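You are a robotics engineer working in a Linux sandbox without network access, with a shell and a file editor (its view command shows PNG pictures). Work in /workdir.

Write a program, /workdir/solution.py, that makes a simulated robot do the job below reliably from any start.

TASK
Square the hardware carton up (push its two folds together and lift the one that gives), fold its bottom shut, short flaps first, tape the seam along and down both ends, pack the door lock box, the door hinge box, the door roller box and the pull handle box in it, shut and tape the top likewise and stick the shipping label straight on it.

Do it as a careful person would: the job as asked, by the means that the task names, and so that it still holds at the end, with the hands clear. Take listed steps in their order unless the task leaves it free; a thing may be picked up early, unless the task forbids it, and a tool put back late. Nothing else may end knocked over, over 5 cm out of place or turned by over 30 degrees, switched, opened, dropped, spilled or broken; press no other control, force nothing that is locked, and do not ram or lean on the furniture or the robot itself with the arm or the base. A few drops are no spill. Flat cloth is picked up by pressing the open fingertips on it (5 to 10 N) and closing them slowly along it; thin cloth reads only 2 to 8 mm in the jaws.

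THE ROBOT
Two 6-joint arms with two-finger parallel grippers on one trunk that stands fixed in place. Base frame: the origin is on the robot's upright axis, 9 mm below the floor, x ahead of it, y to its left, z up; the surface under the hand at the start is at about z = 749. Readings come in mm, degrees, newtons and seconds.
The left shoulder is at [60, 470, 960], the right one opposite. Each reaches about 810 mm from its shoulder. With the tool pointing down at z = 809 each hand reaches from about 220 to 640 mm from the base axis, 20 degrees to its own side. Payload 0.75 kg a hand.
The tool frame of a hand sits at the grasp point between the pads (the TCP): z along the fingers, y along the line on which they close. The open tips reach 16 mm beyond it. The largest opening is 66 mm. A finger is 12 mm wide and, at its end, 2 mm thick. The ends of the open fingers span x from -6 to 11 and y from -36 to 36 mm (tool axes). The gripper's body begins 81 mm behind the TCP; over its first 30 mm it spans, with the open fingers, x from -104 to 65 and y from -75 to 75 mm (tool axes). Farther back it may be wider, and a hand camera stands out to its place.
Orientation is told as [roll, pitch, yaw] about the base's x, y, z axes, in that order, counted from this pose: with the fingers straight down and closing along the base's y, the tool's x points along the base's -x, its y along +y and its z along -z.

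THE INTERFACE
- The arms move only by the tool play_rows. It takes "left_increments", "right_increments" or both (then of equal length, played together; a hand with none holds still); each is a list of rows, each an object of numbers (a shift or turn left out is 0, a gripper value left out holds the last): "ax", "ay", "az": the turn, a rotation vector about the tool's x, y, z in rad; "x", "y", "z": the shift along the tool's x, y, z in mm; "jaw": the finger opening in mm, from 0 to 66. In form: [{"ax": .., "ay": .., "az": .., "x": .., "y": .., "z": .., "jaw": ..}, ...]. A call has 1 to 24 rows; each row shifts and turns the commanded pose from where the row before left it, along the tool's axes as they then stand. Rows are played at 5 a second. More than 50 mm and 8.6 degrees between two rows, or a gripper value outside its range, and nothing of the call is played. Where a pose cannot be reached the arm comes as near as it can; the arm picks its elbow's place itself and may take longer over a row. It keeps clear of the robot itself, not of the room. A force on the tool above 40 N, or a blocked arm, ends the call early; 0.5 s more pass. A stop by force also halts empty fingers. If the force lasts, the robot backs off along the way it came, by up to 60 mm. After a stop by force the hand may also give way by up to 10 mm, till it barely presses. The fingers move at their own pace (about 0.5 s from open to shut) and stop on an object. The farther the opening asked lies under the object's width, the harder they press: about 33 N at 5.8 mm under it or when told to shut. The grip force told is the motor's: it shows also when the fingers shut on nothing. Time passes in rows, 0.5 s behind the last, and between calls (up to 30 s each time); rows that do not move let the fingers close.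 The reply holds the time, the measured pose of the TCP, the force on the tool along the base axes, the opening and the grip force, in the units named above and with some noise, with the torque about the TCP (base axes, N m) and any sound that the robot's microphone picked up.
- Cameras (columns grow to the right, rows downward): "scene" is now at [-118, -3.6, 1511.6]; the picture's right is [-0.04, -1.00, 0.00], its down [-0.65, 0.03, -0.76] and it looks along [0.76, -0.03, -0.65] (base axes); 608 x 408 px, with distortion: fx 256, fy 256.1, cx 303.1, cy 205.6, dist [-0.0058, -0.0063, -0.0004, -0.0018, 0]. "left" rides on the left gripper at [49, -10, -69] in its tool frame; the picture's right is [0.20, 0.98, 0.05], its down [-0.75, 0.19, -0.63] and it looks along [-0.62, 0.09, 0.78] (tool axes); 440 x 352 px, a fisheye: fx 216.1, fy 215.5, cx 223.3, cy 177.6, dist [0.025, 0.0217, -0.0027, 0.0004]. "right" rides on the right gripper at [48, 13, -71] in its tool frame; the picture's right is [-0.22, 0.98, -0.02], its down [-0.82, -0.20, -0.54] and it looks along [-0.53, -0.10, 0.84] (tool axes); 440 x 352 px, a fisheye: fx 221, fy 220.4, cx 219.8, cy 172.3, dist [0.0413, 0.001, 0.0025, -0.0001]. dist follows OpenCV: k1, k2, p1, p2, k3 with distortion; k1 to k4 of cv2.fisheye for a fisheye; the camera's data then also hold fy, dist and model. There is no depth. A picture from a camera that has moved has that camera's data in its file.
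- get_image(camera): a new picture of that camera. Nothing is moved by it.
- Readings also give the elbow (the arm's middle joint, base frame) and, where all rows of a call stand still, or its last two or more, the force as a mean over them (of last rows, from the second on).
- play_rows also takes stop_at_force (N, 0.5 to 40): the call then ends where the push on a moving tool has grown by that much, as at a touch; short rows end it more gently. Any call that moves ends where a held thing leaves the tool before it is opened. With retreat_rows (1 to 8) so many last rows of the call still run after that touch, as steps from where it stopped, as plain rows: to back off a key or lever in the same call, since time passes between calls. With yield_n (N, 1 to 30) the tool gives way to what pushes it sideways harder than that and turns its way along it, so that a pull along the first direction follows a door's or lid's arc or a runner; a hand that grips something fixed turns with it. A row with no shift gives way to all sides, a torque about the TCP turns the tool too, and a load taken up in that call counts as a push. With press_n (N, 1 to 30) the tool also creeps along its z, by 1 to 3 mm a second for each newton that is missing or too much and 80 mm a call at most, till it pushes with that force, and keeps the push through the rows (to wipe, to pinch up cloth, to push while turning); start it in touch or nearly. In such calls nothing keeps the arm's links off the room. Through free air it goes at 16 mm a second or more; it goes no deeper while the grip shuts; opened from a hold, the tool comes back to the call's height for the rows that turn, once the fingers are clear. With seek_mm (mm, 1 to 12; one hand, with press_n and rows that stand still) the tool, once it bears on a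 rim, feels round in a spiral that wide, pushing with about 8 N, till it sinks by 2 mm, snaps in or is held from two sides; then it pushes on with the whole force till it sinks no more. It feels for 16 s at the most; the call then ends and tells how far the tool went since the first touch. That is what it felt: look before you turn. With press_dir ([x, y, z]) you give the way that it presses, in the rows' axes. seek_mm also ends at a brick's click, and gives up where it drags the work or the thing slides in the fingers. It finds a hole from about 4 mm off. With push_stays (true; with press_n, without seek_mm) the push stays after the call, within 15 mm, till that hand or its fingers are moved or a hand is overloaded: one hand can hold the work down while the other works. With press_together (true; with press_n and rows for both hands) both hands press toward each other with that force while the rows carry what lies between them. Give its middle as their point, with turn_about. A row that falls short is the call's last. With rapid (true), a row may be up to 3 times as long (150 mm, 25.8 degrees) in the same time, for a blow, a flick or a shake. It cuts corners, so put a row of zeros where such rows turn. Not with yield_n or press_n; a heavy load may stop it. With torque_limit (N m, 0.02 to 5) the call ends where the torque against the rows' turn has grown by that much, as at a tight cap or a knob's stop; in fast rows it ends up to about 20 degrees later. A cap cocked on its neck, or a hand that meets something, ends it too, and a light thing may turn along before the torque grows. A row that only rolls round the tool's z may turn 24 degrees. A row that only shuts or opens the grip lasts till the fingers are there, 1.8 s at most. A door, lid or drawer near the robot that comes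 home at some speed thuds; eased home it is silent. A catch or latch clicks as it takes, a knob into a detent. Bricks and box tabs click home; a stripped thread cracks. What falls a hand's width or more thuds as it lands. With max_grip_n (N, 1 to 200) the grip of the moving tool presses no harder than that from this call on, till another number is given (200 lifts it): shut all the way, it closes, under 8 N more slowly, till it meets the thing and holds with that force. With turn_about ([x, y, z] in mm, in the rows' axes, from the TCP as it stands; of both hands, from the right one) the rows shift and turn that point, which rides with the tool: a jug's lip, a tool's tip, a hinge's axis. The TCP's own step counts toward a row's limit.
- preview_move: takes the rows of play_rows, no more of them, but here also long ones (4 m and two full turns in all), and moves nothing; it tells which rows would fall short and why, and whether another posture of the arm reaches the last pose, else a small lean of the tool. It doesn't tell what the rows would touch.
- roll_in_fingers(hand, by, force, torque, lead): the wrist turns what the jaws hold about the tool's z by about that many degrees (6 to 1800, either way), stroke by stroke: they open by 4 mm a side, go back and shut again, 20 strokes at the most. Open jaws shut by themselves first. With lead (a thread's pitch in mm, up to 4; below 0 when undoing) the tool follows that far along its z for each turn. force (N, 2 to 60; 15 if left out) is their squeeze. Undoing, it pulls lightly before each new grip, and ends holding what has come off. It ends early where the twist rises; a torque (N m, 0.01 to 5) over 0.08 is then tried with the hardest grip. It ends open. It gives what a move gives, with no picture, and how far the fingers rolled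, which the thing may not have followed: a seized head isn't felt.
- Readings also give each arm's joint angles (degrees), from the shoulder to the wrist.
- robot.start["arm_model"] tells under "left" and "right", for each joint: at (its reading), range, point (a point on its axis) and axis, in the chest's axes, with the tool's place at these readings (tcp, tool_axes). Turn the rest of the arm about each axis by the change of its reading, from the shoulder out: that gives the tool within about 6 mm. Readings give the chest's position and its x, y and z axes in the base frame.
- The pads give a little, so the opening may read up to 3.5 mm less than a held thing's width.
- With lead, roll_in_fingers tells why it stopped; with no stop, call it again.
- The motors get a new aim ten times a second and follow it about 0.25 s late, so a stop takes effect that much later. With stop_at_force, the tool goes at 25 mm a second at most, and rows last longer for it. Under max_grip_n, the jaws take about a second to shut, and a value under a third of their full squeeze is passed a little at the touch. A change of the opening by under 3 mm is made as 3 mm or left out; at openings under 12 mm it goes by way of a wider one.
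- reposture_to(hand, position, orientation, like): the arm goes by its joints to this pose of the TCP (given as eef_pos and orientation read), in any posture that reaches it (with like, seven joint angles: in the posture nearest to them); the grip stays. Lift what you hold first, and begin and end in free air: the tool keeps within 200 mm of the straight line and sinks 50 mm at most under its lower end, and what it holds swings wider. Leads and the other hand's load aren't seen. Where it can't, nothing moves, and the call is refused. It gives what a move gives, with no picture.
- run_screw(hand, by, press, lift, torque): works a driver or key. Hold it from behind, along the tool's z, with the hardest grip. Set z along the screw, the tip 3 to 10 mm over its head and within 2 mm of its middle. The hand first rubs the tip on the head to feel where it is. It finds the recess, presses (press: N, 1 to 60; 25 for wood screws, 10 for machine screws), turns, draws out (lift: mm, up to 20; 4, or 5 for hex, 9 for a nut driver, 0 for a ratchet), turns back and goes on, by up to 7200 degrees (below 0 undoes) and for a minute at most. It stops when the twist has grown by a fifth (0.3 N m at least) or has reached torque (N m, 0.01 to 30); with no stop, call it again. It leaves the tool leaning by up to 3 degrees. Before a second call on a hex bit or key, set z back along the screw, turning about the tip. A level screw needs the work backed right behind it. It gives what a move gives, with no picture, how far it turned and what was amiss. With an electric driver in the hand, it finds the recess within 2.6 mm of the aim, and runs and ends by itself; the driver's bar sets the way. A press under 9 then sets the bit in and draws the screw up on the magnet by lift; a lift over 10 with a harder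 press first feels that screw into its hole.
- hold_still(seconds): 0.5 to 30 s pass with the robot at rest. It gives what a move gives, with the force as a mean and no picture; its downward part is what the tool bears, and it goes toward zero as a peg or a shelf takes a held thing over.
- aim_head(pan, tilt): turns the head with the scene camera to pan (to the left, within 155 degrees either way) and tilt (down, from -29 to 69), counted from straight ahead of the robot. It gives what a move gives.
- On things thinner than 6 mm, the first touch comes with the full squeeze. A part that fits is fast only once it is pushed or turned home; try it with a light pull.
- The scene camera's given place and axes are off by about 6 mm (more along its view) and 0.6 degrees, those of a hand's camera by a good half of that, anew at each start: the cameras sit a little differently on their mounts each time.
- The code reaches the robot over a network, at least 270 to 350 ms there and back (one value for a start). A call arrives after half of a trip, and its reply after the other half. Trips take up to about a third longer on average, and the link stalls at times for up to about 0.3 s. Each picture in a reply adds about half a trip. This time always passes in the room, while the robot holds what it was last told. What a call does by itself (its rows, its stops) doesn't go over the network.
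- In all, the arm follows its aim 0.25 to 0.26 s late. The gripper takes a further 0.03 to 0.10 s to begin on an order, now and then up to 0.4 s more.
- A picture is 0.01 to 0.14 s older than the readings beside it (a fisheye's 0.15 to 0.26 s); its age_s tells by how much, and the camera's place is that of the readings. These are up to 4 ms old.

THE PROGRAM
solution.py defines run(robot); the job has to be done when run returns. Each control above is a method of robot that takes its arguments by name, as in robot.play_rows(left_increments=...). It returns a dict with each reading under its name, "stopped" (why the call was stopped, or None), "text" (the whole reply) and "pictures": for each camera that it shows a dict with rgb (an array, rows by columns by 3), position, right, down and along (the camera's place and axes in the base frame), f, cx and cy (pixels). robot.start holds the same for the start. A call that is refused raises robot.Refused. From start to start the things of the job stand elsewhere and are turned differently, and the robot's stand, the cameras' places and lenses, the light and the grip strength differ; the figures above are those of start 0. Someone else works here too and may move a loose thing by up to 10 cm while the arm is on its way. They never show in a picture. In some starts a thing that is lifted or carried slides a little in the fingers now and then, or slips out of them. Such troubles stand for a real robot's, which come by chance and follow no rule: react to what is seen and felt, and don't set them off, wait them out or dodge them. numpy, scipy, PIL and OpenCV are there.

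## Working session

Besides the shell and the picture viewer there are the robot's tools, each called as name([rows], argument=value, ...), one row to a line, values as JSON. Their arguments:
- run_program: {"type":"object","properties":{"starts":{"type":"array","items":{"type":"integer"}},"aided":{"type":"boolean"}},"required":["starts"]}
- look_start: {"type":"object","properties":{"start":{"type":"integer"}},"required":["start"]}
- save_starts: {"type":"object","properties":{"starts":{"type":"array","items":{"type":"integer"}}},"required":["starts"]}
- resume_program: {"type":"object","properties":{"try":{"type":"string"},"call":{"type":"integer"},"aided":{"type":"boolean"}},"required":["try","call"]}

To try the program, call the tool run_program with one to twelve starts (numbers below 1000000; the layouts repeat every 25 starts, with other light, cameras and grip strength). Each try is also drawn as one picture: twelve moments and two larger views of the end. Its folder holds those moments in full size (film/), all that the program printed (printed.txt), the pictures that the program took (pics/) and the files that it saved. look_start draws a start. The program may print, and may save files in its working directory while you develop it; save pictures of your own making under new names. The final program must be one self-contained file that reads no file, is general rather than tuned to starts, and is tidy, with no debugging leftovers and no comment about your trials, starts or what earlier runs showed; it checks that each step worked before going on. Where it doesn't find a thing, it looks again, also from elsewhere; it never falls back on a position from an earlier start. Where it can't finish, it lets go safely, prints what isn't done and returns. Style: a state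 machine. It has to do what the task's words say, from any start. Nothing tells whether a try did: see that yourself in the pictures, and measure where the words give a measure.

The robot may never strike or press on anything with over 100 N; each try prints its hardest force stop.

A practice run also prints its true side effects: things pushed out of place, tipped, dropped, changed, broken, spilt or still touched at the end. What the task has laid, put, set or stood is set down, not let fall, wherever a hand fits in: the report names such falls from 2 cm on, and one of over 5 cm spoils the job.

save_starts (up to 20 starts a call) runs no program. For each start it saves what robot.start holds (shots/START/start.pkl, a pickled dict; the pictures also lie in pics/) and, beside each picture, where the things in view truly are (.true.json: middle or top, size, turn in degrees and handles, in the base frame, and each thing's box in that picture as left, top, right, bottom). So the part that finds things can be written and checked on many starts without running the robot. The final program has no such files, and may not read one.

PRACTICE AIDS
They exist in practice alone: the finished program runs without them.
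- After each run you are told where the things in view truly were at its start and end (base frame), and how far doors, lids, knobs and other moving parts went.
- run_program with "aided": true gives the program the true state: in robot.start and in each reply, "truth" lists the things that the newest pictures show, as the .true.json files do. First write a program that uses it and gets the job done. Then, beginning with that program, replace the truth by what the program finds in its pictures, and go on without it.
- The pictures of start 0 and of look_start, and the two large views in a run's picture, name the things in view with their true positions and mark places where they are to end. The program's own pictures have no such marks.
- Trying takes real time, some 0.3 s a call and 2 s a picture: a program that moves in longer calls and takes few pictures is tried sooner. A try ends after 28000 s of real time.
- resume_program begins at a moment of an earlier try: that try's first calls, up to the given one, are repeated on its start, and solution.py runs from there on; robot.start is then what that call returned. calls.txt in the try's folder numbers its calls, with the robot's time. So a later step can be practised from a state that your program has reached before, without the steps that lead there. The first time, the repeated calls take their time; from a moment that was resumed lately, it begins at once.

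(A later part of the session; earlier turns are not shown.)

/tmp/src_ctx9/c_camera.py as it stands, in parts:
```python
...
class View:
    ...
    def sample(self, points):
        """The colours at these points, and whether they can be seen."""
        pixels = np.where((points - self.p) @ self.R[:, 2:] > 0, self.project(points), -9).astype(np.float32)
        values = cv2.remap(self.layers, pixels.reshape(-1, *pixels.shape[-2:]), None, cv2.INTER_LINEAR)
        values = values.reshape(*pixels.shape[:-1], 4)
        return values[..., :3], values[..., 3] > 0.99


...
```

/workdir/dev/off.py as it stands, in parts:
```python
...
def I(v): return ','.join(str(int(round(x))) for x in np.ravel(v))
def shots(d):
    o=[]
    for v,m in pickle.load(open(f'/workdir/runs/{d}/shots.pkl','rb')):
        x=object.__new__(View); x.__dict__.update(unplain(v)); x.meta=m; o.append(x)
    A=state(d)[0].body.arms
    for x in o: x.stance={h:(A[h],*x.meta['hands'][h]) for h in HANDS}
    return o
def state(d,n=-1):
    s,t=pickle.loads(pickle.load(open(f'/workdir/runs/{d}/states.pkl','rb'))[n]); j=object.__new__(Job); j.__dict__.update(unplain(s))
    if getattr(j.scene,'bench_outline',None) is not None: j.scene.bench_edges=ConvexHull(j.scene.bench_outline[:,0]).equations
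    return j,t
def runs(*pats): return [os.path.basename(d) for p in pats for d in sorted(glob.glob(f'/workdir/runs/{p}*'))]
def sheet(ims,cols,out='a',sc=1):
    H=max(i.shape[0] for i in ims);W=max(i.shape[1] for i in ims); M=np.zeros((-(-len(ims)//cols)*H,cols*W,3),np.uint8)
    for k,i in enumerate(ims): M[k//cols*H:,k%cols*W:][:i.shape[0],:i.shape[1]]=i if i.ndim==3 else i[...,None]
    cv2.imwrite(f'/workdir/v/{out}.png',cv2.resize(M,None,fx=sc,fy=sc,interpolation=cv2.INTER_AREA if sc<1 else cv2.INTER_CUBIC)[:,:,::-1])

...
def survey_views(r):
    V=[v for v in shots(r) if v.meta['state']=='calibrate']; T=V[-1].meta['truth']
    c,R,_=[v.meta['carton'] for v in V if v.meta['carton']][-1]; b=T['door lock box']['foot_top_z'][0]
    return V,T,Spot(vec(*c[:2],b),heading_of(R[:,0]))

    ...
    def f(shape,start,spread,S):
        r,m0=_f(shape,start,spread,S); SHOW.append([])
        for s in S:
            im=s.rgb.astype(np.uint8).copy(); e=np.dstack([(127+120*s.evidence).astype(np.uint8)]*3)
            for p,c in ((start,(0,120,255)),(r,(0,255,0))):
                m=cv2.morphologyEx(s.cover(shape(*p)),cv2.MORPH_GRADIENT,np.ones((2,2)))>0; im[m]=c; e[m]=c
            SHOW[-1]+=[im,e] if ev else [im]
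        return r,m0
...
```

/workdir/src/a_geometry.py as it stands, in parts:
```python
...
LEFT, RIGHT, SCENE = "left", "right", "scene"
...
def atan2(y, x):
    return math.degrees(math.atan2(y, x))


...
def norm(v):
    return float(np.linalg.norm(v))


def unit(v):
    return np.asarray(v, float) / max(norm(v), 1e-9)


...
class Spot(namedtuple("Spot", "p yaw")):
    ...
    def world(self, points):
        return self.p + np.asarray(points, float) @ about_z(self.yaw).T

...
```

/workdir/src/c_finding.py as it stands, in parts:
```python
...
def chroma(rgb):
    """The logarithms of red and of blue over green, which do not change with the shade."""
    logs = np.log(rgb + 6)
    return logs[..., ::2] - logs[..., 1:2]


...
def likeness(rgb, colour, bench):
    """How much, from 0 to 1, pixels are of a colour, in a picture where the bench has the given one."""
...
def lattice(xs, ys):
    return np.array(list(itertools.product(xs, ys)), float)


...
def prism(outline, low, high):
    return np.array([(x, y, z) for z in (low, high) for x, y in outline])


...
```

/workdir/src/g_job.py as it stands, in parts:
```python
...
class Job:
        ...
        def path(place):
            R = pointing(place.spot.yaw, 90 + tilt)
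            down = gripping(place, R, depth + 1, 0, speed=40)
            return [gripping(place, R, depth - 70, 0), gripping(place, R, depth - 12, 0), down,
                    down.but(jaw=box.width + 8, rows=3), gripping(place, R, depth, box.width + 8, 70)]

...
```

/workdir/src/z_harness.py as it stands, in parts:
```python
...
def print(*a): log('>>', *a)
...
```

View /workdir/v/a.png

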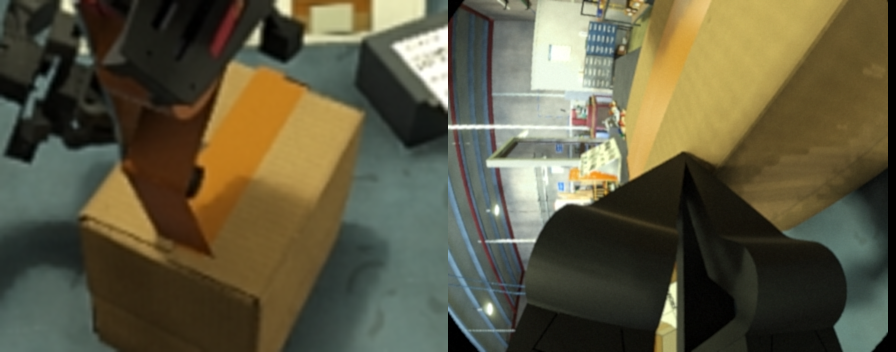

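```bash
cd /workdir && cat > /tmp/t.py <<'E'
exec(open('/workdir/dev/off.py').read())
ims=[]
for r,n in (('117_start69',97),('117_start59',120)):
    F=[f for f in sorted(glob.glob(f'runs/{r}/pics/*.png')) if '/000_' not in f][n:n+3]; print(F); A=[cv2.imread(f)[:,:,::-1] for f in F]; A[0]=A[0][28:380,84:524]
    ims+=A
sheet(ims,3,sc=.9)
E
python3 /tmp/t.py
```

```text
['runs/117_start69/pics/251_scene.png', 'runs/117_start69/pics/252_left.png', 'runs/117_start69/pics/253_right.png']
['runs/117_start59/pics/316_scene.png', 'runs/117_start59/pics/317_left.png', 'runs/117_start59/pics/318_right.png']
```

View /workdir/v/a.png

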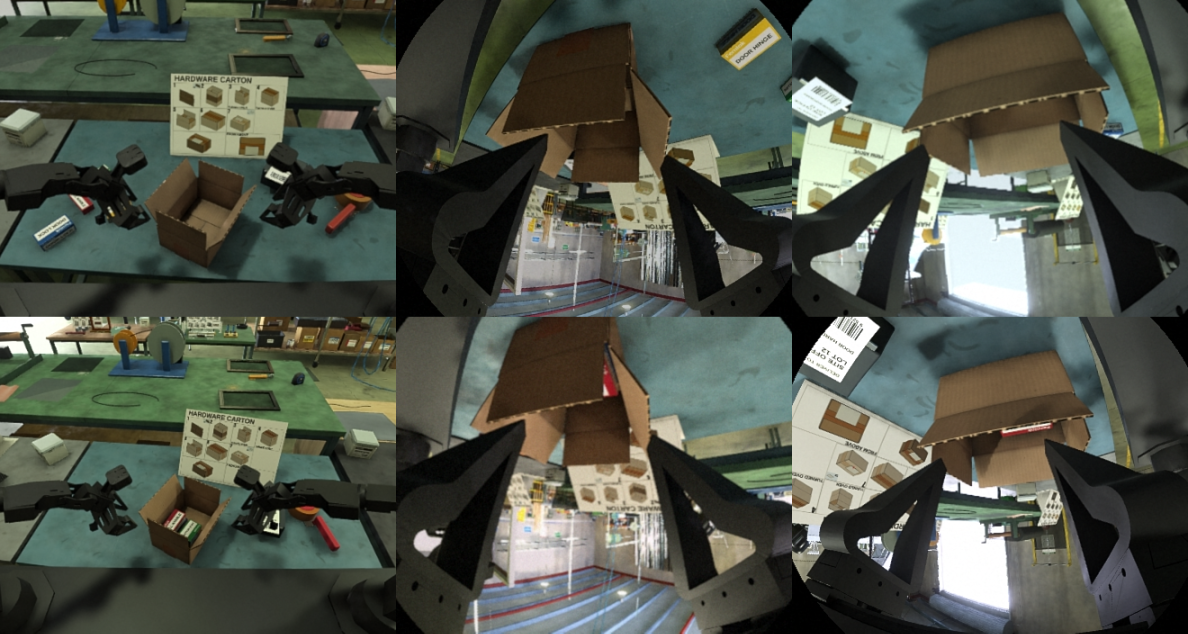

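```bash
cd /workdir && cat >> /tmp/t.py <<'E'
out=[]
for im,(x,y) in zip(ims,[(330,285),(320,80),(400,40),(300,270),(330,50),(130,60)]):
    b=np.median(im[y-8:y+8,x-8:x+8].reshape(-1,3),0).astype(np.float32); f=im.astype(np.float32)
    t=chroma(cv2.blur(f,(5,5)))-chroma(b); h=np.degrees(np.arctan2(t[...,1],t[...,0])); n=np.linalg.norm(t,axis=-1); m=(n>.3)&(h>-70)&(h<10)&(f[...,0]>40)
    print(b,np.percentile(h[m],[10,50,90]),np.percentile(n[m],[10,50,90]).round(2).tolist())
    out.append((255*likeness(f,'card',b)).astype(np.uint8))
sheet(out,6,sc=.5)
E
python3 /tmp/t.py | tail -6; cat dev/see2.py | head -30
```

```text
[55. 76. 70.] [-52.5 -30.6 -24.6] [0.31, 0.44, 0.65]
[62. 88. 85.] [-42.  -26.5   0.8] [0.32, 0.38, 0.79]
[77. 85. 78.] [-50.6 -47.8 -44.4] [0.31, 0.35, 0.4]
[58. 78. 69.] [-53.7 -36.7 -21. ] [0.33, 0.47, 0.7]
[113. 139. 133.] [-38.9 -35.  -23.9] [0.33, 0.61, 0.7]
[ 93. 120. 124.] [-42.4 -37.6 -32.8] [0.32, 0.56, 0.6]
exec(open('/workdir/dev/off.py').read())
def groups(V):
    G=[]
    for v in V:
        if G and v.meta['n']==G[-1][-1].meta['n']: G[-1].append(v)
        else: G.append([v])
    return G
def true_flaps(v,c):
    o=[None]*4
    for k,t in v.meta['truth'].items():
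        if k.endswith('flap') and t['pivot'][2]>c.p[2]+30:
            l=c.local(vec(*t['pivot'])); o[(0 if l[0]<0 else 2) if abs(l[0])>70 else (1 if l[1]<0 else 3)]=t['now']
    return o
if __name__=='__main__':
  S5=Scene(); S5.survey(survey_views('056_start5')[0])
  for r in runs(*sys.argv[1:]):
    for g in groups(shots(r)):
        m=g[-1].meta
        if m['state']=='calibrate' or len(g)<2 or not m['carton']: continue
        c,R,a=m['carton']; s=S5; t0=time.time(); DEBUG.clear()
        try:
          if abs(R[2,1])>.99 and a>60:
            C=Spot(c,wrap(heading_of(R[:,0])+90,180)-90); sk=wrap(heading_of(R[:,0]*cos(a)+R[:,2]*sin(a))-C.yaw-90,180); tf=true_flaps(g[-1],C)
            s.upright=c[2]<830; s.skew=0; s.flaps=[30*round((f or 0)/30) for f in tf]; s.carton=Spot(C.p+(8,-8,0),C.yaw+6); k=s.find_carton(g)
            if norm(k.p-C.p)>7 or abs(k.yaw-C.yaw)>2.7 or abs(s.skew-sk)>4 or os.environ.get("ALL"): print(r[:3],str(m['state'])[:9],''.join(v.camera[0] for v in g),I(k.p-C.p),f"{k.yaw-C.yaw:.1f}° sk{sk:.0f}{s.skew-sk:+.1f}",' '.join(f"{-99 if a is None else a:.0f}/{b:.0f}" for a,b in zip(tf or [],s.flaps)),DEBUG[0][1],f"{time.time()-t0:.1f}s")
          elif abs(R[2,1])>.5: continue
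          elif a>30:
            s.tube=s.flat=Spot(c,heading_of(R[:,0])); k=s.find_tube(g); print(r[:3],'tube',I(k.p-c),f"{k.yaw-s.flat.yaw:.1f} {a-90:.0f}/{s.skew:.0f}",DEBUG[0][1])
          else: k=s.find_flat(g); print(r[:3],'flat',I(k.p-c),f"{k.yaw-heading_of(R[:,0]):.1f}",DEBUG[0][1])
        except Setback as e: print(r,m['state'],e)
```

View /workdir/v/a.png

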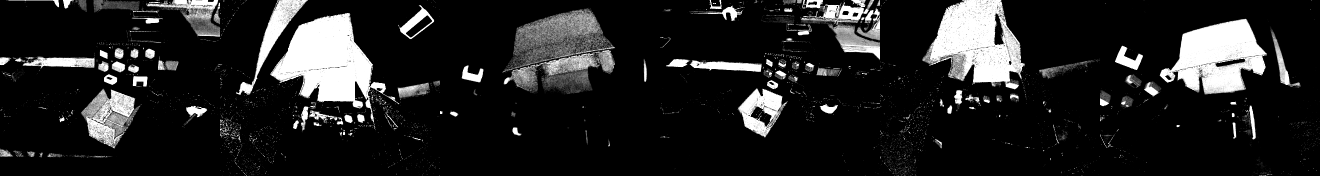

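```bash
cd /workdir && cat > /tmp/t.py <<'E'
exec(open('/workdir/dev/off.py').read())
for r in runs('102','105','109','117'):
    if not os.path.exists(f'runs/{r}/shots.pkl'): continue
    V=shots(r); S=state(r)[0].scene; _,T,flat=survey_views(r); o=r[9:]
    for cam in (SCENE,LEFT,RIGHT):
        b=chroma(S.bench_colours[cam]); P=flat.world(prism(lattice(range(-160,161,16),range(-110,111,16)),9,9))
        X=np.vstack([rgb[k] for rgb,k in (v.sample(P) for v in V if v.camera==cam and v.meta['state']=='calibrate')]); t=np.median(chroma(X),0)-b
        Y=[]
        for v in V:
            if v.camera==cam and v.meta['state'] in('spread_flaps','true_up','fold_short_flaps') and v.meta['carton']:
                c,R,a=v.meta['carton']; rgb,k=v.sample(c+np.random.default_rng(0).uniform(-1,1,(300,3))*(95,45,68)@R.T); Y.append(rgb[k])
        y=chroma(np.vstack(Y))-b; u=unit(t); s=(y@u-.7*abs(y@[-u[1],u[0]]))/norm(t)
        o+=f" | {atan2(t[1],t[0]):.0f} {norm(t):.2f} /{atan2(*np.median(y,0)[::-1]):.0f} {I(100*np.percentile(s,[5,20,50]))}"
    print(o)
E
python3 /tmp/t.py
```

```text
0 | -60 0.72 /-59 74,88,96 | -58 0.59 /-58 68,96,103 | -59 0.55 /-58 93,98,101
1 | -62 0.75 /-61 60,94,103 | -60 0.62 /-57 69,98,106 | -61 0.69 /-61 96,104,108
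12 | -49 0.63 /-46 12,79,93 | -54 0.62 /-50 74,85,94 | -54 0.56 /-50 94,98,102
3 | -56 0.79 /-54 61,88,97 | -61 0.74 /-60 48,89,103 | -59 0.63 /-59 90,98,103
25 | -57 0.76 /-54 67,84,93 | -57 0.60 /-54 79,84,89 | -60 0.69 /-58 95,99,102
26 | -53 0.79 /-51 40,78,95 | -55 0.73 /-53 70,76,91 | -59 0.77 /-59 84,100,104
28 | -52 0.77 /-50 26,75,99 | -58 0.69 /-56 80,98,105 | -55 0.63 /-53 94,100,106
37 | -52 0.79 /-49 30,75,88 | -51 0.83 /-48 73,84,93 | -51 0.64 /-46 80,87,92
20 | -64 0.71 /-62 16,83,102 | -66 0.75 /-65 73,105,113 | -68 0.83 /-68 100,108,113
21 | -58 0.77 /-56 35,84,95 | -56 0.64 /-53 78,91,100 | -58 0.71 /-55 91,97,101Traceback (most recent call last):
  File "/tmp/t.py", line 12, in <module>
    y=chroma(np.vstack(Y))-b; u=unit(t); s=(y@u-.7*abs(y@[-u[1],u[0]]))/norm(t)
             ~~~~~~~~~^^^
    return _nx.concatenate(arrs, 0, dtype=dtype, casting=casting)
           ~~~~~~~~~~~~~~~^^^^^^^^^^^^^^^^^^^^^^^^^^^^^^^^^^^^^^^
ValueError: need at least one array to concatenate
```

```bash
cd /workdir && wc -l src/* && cat mk && ls runs | tail -20 && free -m
```

```text
   170 src/a_geometry.py
   193 src/b_arm.py
   121 src/c_camera.py
   141 src/c_finding.py
   275 src/d_scene.py
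   158 src/e_body.py
   393 src/f_paths.py
   668 src/g_job.py
   131 src/z_harness.py
  2250 total
#!/usr/bin/env python3
"""mk [final] [until=a,b] [resume=RUN_startN:call] [extra=file] [away]"""
import sys,glob,pickle,py_compile
o=dict((a.split('=')+[1])[:2] for a in sys.argv[1:])
s=''.join(open(f).read() for f in sorted(glob.glob('/workdir/src/[a-y]_*.py')))
if 'final' not in o:
    r=None
    if 'resume' in o:
        d,n=o['resume'].split(':'); r=(int(n),pickle.load(open(f'/workdir/runs/{d}/states.pkl','rb'))[int(n)])
    s+=open('/workdir/src/z_harness.py').read()+f"UNTIL={o.get('until','').split(',')!r}\nAWAY={'away' in o}\nSTATE={o.get('state')!r}\nRESUME={r!r}\n"
    for f in o.get('extra','').split(','):
        if f: s+=open(f'/workdir/dev/{f}.py').read()
open('/workdir/solution.py','w').write(s); py_compile.compile('/workdir/solution.py',doraise=True)
109_start25
109_start26
109_start29
110_start23
111_start24
112_start24
113_start24
114_start24
115_start24
116_start22
117_start52
117_start57
117_start59
117_start61
117_start63
117_start64
117_start66
117_start69
118_start61
119_start61
               total        used        free      shared  buff/cache   available
Mem:            3983         332        2889          13         992        3650
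Swap:              0           0           0
```

```bash
cd /workdir && cat src/c_camera.py && cat src/a_geometry.py
```

```text
# ----------------------------------------------------------------------------------------------------- cameras

BALL = np.array([unit(v) for v in itertools.product((-1, 0, 1), repeat=3) if any(v)])


class View:
    """A picture, with the lens and the place of its camera."""

    def __init__(self, camera, picture, stance):
        self.camera, self.stance = camera, stance       # the stance holds (arm, joints, opening) for each hand
        self.arm, self.q, _ = stance.get(camera, (None, None, None))
        self.rgb = np.ascontiguousarray(picture["rgb"], np.uint8)
        self.focal = vec(picture["f"], picture.get("fy", picture["f"]))
        self.centre = vec(picture["cx"], picture["cy"])
        self.lens = vec(*picture.get("dist", [0] * 5))
        self.fisheye = picture.get("model") == "fisheye"
        u, _, vt = np.linalg.svd(np.array([picture["right"], picture["down"], picture["along"]], float).T)
        self.p, self.R = self.mount = vec(*picture["position"]), u @ vt
        if self.arm:
            p, R = self.arm.forward(self.q)
            self.mount = R.T @ (self.p - p), R.T @ self.R

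    def place(self, error):
        """Puts the camera where it truly is, given the error of its mount (a shift and a turn in its own axes)."""
        p, R = self.mount
        if self.arm:
            tool = self.arm.pose(self.q)
            p, R = tool.p + tool.R @ p, tool.R @ R
        self.p, self.R = p + R @ error[:3], R @ from_rotvec(error[3:])

    def project(self, points):
        seen = (points - self.p) @ self.R
        across, depth = seen[..., :2], seen[..., 2:]
        if self.fisheye:
            radius = np.linalg.norm(across, axis=-1, keepdims=True) + 1e-9
            angle = np.minimum(np.arctan2(radius, depth), 1.7)
            flat = across / radius * angle * np.polyval([*self.lens[3::-1], 1], angle ** 2)
        else:
            k1, k2, p1, p2, k3 = self.lens
            flat = np.clip(across / np.maximum(depth, 1), -1.5, 1.5)
            r2 = (flat ** 2).sum(-1, keepdims=True)
            flat = flat * (np.polyval([k3, k2, k1, 1], r2) + 2 * (flat @ (p2, p1))[..., None]) + r2 * (p2, p1)
        return flat * self.focal + self.centre

    def rays(self, pixels):
        """Unit rays through these pixels, in the camera's own axes."""
        matrix = np.r_[np.c_[np.diag(self.focal), self.centre], [[0, 0, 1]]]
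        undistort = cv2.fisheye.undistortPoints if self.fisheye else cv2.undistortPoints
        flat = undistort(np.asarray(pixels, float).reshape(-1, 1, 2), matrix, self.lens)[:, 0]
        rays = np.c_[flat, np.ones(len(flat))]
        return rays / np.linalg.norm(rays, axis=1, keepdims=True)

    def layers(self):
        """Red, green and blue, and a fourth layer that is 1 where the robot does not hide the room."""
        free = cv2.erode((cv2.blur(self.rgb.max(2), (5, 5)) > 6).astype(np.uint8), np.ones((9, 9)))
        for arm, q, jaw in self.stance.values():
            centres, radii = arm.spheres(q, jaw)
            for centre, radius in zip(centres, radii):
                if (centre - self.p) @ self.R[:, 2] > 0.7 * radius:
                    outline = self.project(centre + radius * BALL).astype(np.int32)
                    cv2.fillConvexPoly(free, cv2.convexHull(outline), 0)
        return np.dstack([self.rgb, free]).astype(np.float32)

    def sample(self, points):
        """The colours at these points, and whether they can be seen."""
        pixels = np.where((points - self.p) @ self.R[:, 2:] > 0, self.project(points), -9).astype(np.float32)
        values = cv2.remap(self.layers, pixels.reshape(-1, *pixels.shape[-2:]), None, cv2.INTER_LINEAR)
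        values = values.reshape(*pixels.shape[:-1], 4)
        return values[..., :3], values[..., 3] > 0.99


def match_features(views):
    """Points that two pictures have in common: the numbers of both views, and the ray in each."""
    sift = cv2.SIFT_create(1800, contrastThreshold=0.015)
    features = []
    for view in views:
        points, looks = sift.detectAndCompute(cv2.cvtColor(view.rgb, cv2.COLOR_RGB2GRAY), None)
        pixels = np.array([point.pt for point in points]) - 0.25
        features.append((pixels, view.rays(pixels), np.sqrt(looks / looks.sum(1, keepdims=True))))
    matches = []
    for i, j in itertools.combinations(range(len(views)), 2):
        (pixels_i, rays_i, looks_i), (pixels_j, rays_j, looks_j) = features[i], features[j]
        unlike = 1 - looks_i @ looks_j.T
        partner = unlike.argmin(1)
        best, second = np.partition(unlike, 1, axis=1)[:, :2].T
        good = (unlike.argmin(0)[partner] == np.arange(len(partner))) & (best < 0.55 * second)
        if views[i].camera == views[j].camera:
            good &= np.linalg.norm(pixels_i - pixels_j[partner], axis=1) > 4
        if good.sum() >= 6:
            matches.append(np.c_[np.tile((i, j), (good.sum(), 1)), rays_i[good], rays_j[partner[good]]])
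    matches = np.vstack(matches)
    return matches[:, 0].astype(int), matches[:, 1].astype(int), matches[:, 2:5], matches[:, 5:]


def calibrate(views, arms, mounts):
    """Sets the joint offsets and mount errors at which rays to the same point meet. Returns how many pairs do."""
    first, second, first_rays, second_rays = match_features(views)

    def misses(errors):
        errors = errors.reshape(5, 6)
        for hand, offsets in zip(HANDS, errors):
            arms[hand].set_offsets(offsets)
        mounts.update(zip((*HANDS, SCENE), errors[2:]))
        for view in views:
            view.place(mounts[view.camera])
        p, R = np.array([view.p for view in views]), np.array([view.R for view in views])
        a, b = np.einsum("nij,nj->ni", R[first], first_rays), np.einsum("nij,nj->ni", R[second], second_rays)
        plane_a, plane_b = np.cross(p[first] - p[second], a), np.cross(p[first] - p[second], b)
        return 220 * (plane_a * b).sum(1) / np.sqrt((plane_a ** 2 + plane_b ** 2).sum(1) + 1)

    usual = vec(*[1, 0.5, 0.5, 3, 3, 3] * 2, *[3.5, 3.5, 4, 0.35, 0.35, 0.35] * 2, 6, 6, 10, 0.6, 0.6, 0.6)
    errors = np.zeros(len(usual))
    for pixels in (20, 14, 10, 7, 5, 3, 2, 1.4, 1, 0.7, 0.5, 0.5, 0.5, 0.5):
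        miss = misses(errors)
        slopes = np.array([(misses(errors + 0.01 * step) - miss) / 0.01 for step in np.eye(len(usual))])
        weighted = slopes / (pixels + miss ** 2 / pixels) ** 2
        errors = errors - np.linalg.solve(weighted @ slopes.T + np.diag(usual ** -2), weighted @ miss + errors / usual ** 2)
    return int((abs(misses(errors)) < 0.7).sum())

"""Squares up a carton, tapes its bottom, packs four boxes, tapes the top and labels it.

The robot first calibrates its joints and cameras from its own pictures. Things are then found by fitting their
outlines to the pictures, and a state machine (class Job) does the work step by step, checking each step.
Units are mm, degrees and newtons, in the base frame.
"""
import contextlib
import copy
import functools
import itertools
import math
import re
from collections import Counter, namedtuple

import cv2
import numpy as np
from scipy.ndimage import gaussian_filter
from scipy.spatial import ConvexHull
from scipy.spatial.distance import cdist
from scipy.spatial.transform import Rotation

LEFT, RIGHT, SCENE = "left", "right", "scene"
HANDS, OTHER = (LEFT, RIGHT), {LEFT: RIGHT, RIGHT: LEFT}


# ---------------------------------------------------------------------------------------------------- geometry

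def vec(*values):
    return np.array(values, float)


UP = vec(0, 0, 1)
TOOL_DOWN = np.diag([-1.0, 1.0, -1.0])


def cos(angle):
    return math.cos(math.radians(angle))


def sin(angle):
    return math.sin(math.radians(angle))


def atan2(y, x):
    return math.degrees(math.atan2(y, x))


def wrap(angle, period=360):
    return (angle + period / 2) % period - period / 2


def norm(v):
    return float(np.linalg.norm(v))


def unit(v):
    return np.asarray(v, float) / max(norm(v), 1e-9)


def level(heading):
    return vec(cos(heading), sin(heading), 0)


def heading_of(v):
    return atan2(v[1], v[0])


def about_x(angle):
    c, s = cos(angle), sin(angle)
    return np.array([[1, 0, 0], [0, c, -s], [0, s, c]])


def about_y(angle):
    c, s = cos(angle), sin(angle)
    return np.array([[c, 0, s], [0, 1, 0], [-s, 0, c]])


def about_z(angle):
    c, s = cos(angle), sin(angle)
    return np.array([[c, -s, 0], [s, c, 0], [0, 0, 1]])


def from_rotvec(degrees):
    return cv2.Rodrigues(np.radians(degrees))[0]


def to_rotvec(R):
    return Rotation.from_matrix(R).as_rotvec(degrees=True)


def pointing(heading, pitch, roll=0):
    """Tool axes for fingers that point along `heading`, `pitch` below level. At roll 0 the camera is underneath."""
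    return about_z(heading) @ about_y(pitch - 90) @ TOOL_DOWN @ about_z(roll)


class Aim(namedtuple("Aim", "p R jaw force speed rows", defaults=(None, None, None, 1))):
    """A pose for the tool, with the opening and the force that the hand is to exert there."""

    def shifted(self, shift, **changes):
        return self._replace(p=self.p + shift, **{"force": None, "speed": None, "rows": 1, **changes})

    def but(self, **changes):
        return self._replace(**changes)


def blend(a, b, t):
    return a[0] + (b[0] - a[0]) * t, a[1] @ from_rotvec(to_rotvec(a[1].T @ b[1]) * t)


class Spot(namedtuple("Spot", "p yaw")):
    """An upright frame: a point and a heading."""

    @property
    def x(self):
        return level(self.yaw)

    @property
    def y(self):
        return level(self.yaw + 90)

    def turned(self, angle):
        return Spot(self.p, self.yaw + angle)

    def raised(self, height):
        return Spot(self.p + height * UP, self.yaw)

    def toward(self, other, t):
        return Spot(self.p + (other.p - self.p) * t, self.yaw + wrap(other.yaw - self.yaw) * t)

    def at(self, x, y, z):
        return self.world(vec(x, y, z))

    def world(self, points):
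        return self.p + np.asarray(points, float) @ about_z(self.yaw).T

    def local(self, points):
        return (points - self.p) @ about_z(self.yaw)

    def apart(self, other, radius=100):
        """How far a thing of this radius moves, at most, between the two spots."""
        return norm(self.p - other.p) + radius * abs(math.radians(wrap(self.yaw - other.yaw, 180)))


class Block(namedtuple("Block", "spot length width height")):
    """An obstacle that stands on its spot."""

    def distance(self, points):
        local = self.spot.local(points)
        beyond = np.c_[abs(local[:, :2]), local[:, 2]] - (self.length / 2, self.width / 2, self.height)
        return np.linalg.norm(np.maximum(beyond, 0), axis=1) + np.minimum(beyond.max(1), 0)

    def footprint(self, step=20):
        sides = (np.linspace(-size / 2, size / 2, int(size / step) + 2) for size in (self.length, self.width))
        return self.spot.world(np.stack(np.meshgrid(*sides, 0), -1).reshape(-1, 3))


def clearance(points, blocks):
    return min((block.distance(points).min() for block in blocks), default=math.inf)


def first_good(choices, merit, enough):
    """The first choice that is good enough, or else the best."""
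    best, best_merit = None, -math.inf
    for choice in choices:
        value = merit(choice)
        if value >= enough:
            return choice
        if value > best_merit:
            best, best_merit = choice, value
    return best
```

```bash
cd /workdir && cat src/c_finding.py
```

```text
# ----------------------------------------------------------------------------------------------------- finding

# Each colour by how its chroma differs from the bench's: the direction, and the lengths at which it begins and is full.
HUES = {"card": (-53, 0.25, 0.42), "orange": (-52, 0.45, 0.8), "red": (-15, 0.35, 0.7), "yellow": (-78, 0.3, 0.7),
        "green": (-128, 0.15, 0.45), "blue": (125, 0.08, 0.3)}
GRID = np.stack(np.meshgrid(np.arange(150, 1000, 4.0), np.arange(-780, 640, 4.0), 0, indexing="ij"), -1)[:, :, 0]


def ramp(values, low, high):
    return np.clip((values - low) / (high - low), 0, 1)


def chroma(rgb):
    """The logarithms of red and of blue over green, which do not change with the shade."""
    logs = np.log(rgb + 6)
    return logs[..., ::2] - logs[..., 1:2]


def bench_colour(views, height):
    """The bench is the bluest of the large areas in front of the robot."""
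    samples = [view.sample(prism(lattice(range(330, 680, 12), range(-480, 480, 12)), height, height)) for view in views]
    rgb = np.vstack([rgb[known & (rgb[:, 1] > 55)] for rgb, known in samples])
    order = np.argsort(chroma(rgb) @ (1, -1))
    return np.median(rgb[order[:len(order) // 2]], axis=0)


def likeness(rgb, colour, bench):
    """How much, from 0 to 1, pixels are of a colour, in a picture where the bench has the given one."""
    if colour.startswith("not "):
        return 1 - likeness(rgb, colour[4:], bench)
    tint, shade = chroma(rgb) - chroma(bench), (rgb[..., 0] + 6) / (bench[0] + 6)
    if colour == "bench":
        return ramp(np.linalg.norm(tint, axis=-1), 0.16, 0.08) * ramp(shade, 0.4, 0.55)
    if colour == "white":
        return ramp(shade, 1.15, 1.45) * ramp(np.linalg.norm(tint, axis=-1), 0.55, 0.35)
    if colour == "dark":
        return np.maximum(ramp(shade, 0.9, 0.5), ramp(shade, 1.4, 1.1) * ramp(tint @ (1, -1), 0.03, 0.15))
    direction, begins, full = HUES[colour]
    return ramp(tint @ level(direction)[:2] - 0.7 * abs(tint @ level(direction + 90)[:2]), begins, full)


def lattice(xs, ys):
    return np.array(list(itertools.product(xs, ys)), float)


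def circle(x, y, radius, count=16):
    return np.array([vec(x, y) + radius * level(360 * i / count)[:2] for i in range(count)])


def prism(outline, low, high):
    return np.array([(x, y, z) for z in (low, high) for x, y in outline])


def cuboid(length, width, low, high):
    return prism(lattice((-length / 2, length / 2), (-width / 2, width / 2)), low, high)


def best_match(maps, marks, near, leeway):
    """The cell and the yaw at which each set of marks lies best on its map, and how well. `near` is the likeliest spot."""
    rows, columns = maps[0].shape
    rim = int(max(abs(points).max() for points in marks) * 1.5 / 4) + 1
    maps = [np.pad(values.astype(np.float32), rim) for values in maps]
    distance = np.zeros((rows, columns)) if near.p is None else np.linalg.norm((GRID - near.p)[..., :2], axis=-1)
    likely = (distance < 150) * (1 - 0.25 * ramp(distance, 10, 60))
    best = -1, None, None
    for yaw in near.yaw + np.arange(-leeway, leeway, 5):
        score = likely * (1 if near.p is None else 1 - 0.25 * ramp(abs(yaw - near.yaw), 5, 30))
        for values, points in zip(maps, marks):
            cells = np.round(points @ about_z(yaw)[:2, :2].T / 4).astype(int) + rim
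            score = score * sum(values[i:i + rows, j:j + columns] for i, j in cells) / len(cells)
        if score.max() > best[0]:
            best = score.max(), np.unravel_index(score.argmax(), score.shape), yaw
    return best[1], float(best[2]), best[0] ** (1 / len(maps))


class Sighting:
    """What a picture shows of a ball of space, as a pinhole camera that is aimed at it would see it."""

    SIZE = 360

    def __init__(self, view, centre, radius):
        self.view = view
        along = unit(centre - view.p)
        right = unit(np.cross(view.R[:, 1], along))
        self.R = np.c_[right, np.cross(along, right), along]
        self.focal = self.SIZE / 2 / math.tan(math.asin(min(radius / norm(centre - view.p), 0.87)))
        across = (np.indices((self.SIZE, self.SIZE)).T - self.SIZE / 2) / self.focal
        self.rays = across @ self.R[:, :2].T + along
        self.rgb, self.known = view.sample(view.p + 100 * self.rays)
        self.evidence = None            # from 1 on the thing to -1 beside it

    def cover(self, parts):
        """The pixels that these convex parts cover."""
        mask = np.zeros((self.SIZE, self.SIZE), np.float32)
        for part in parts:
            seen = (part - self.view.p) @ self.R
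            pixels = seen[:, :2] / np.maximum(seen[:, 2:], 10) * self.focal + self.SIZE / 2
            cv2.fillConvexPoly(mask, cv2.convexHull((16 * pixels).astype(np.int32)), 1, shift=4)
        return mask

    def ground(self, height):
        """Where the pixels' rays meet a level plane."""
        return self.view.p + self.rays * (height - self.view.p[2]) / np.minimum(self.rays[..., 2:], -0.01)

    def weigh(self, belongs, trust=1):
        self.evidence = (np.minimum(2 * belongs - 1, trust) * self.known).astype(np.float32)

    def learn_colours(self, parts):
        """Weighs the pixels by the colours inside and round the parts."""
        inside = self.cover(parts) > 0
        around = ~inside & (cv2.dilate(inside.astype(np.uint8), np.ones((71, 71))) > 0)
        bins = (self.rgb // 8).astype(int) @ (1024, 32, 1)
        own, other = (gaussian_filter(np.bincount(bins[mask & self.known], minlength=32 ** 3).reshape(32, 32, 32)
                                      / (1.0 + (mask & self.known).sum()), 0.8).ravel() for mask in (inside, around))
        self.weigh((own / (own + other + 1e-7))[bins])


def fit_outline(shape, start, spread, sightings):
    """The numbers, within about their spread of the start, at which a shape covers just what belongs to it, and how well."""
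    start, spread = vec(*start), vec(*spread)

    def merit(change):
        parts = shape(*(start + change * spread))
        return sum(np.vdot(sighting.cover(parts), sighting.evidence) for sighting in sightings) - 8 * change @ change

    change = np.zeros(len(start))
    best = merit(change)
    for step in (1, 0.4, 0.15, 0.06):
        for _ in range(8):
            before = change
            for direction in [*(step * np.eye(len(start))[spread > 0]), None]:
                for trial in (2 * change - before,) if direction is None else (change + direction, change - direction):
                    value = merit(trial)
                    if value > best:
                        best, change = value, trial
                        break
            if change is before:
                break
    return start + change * spread, best
```

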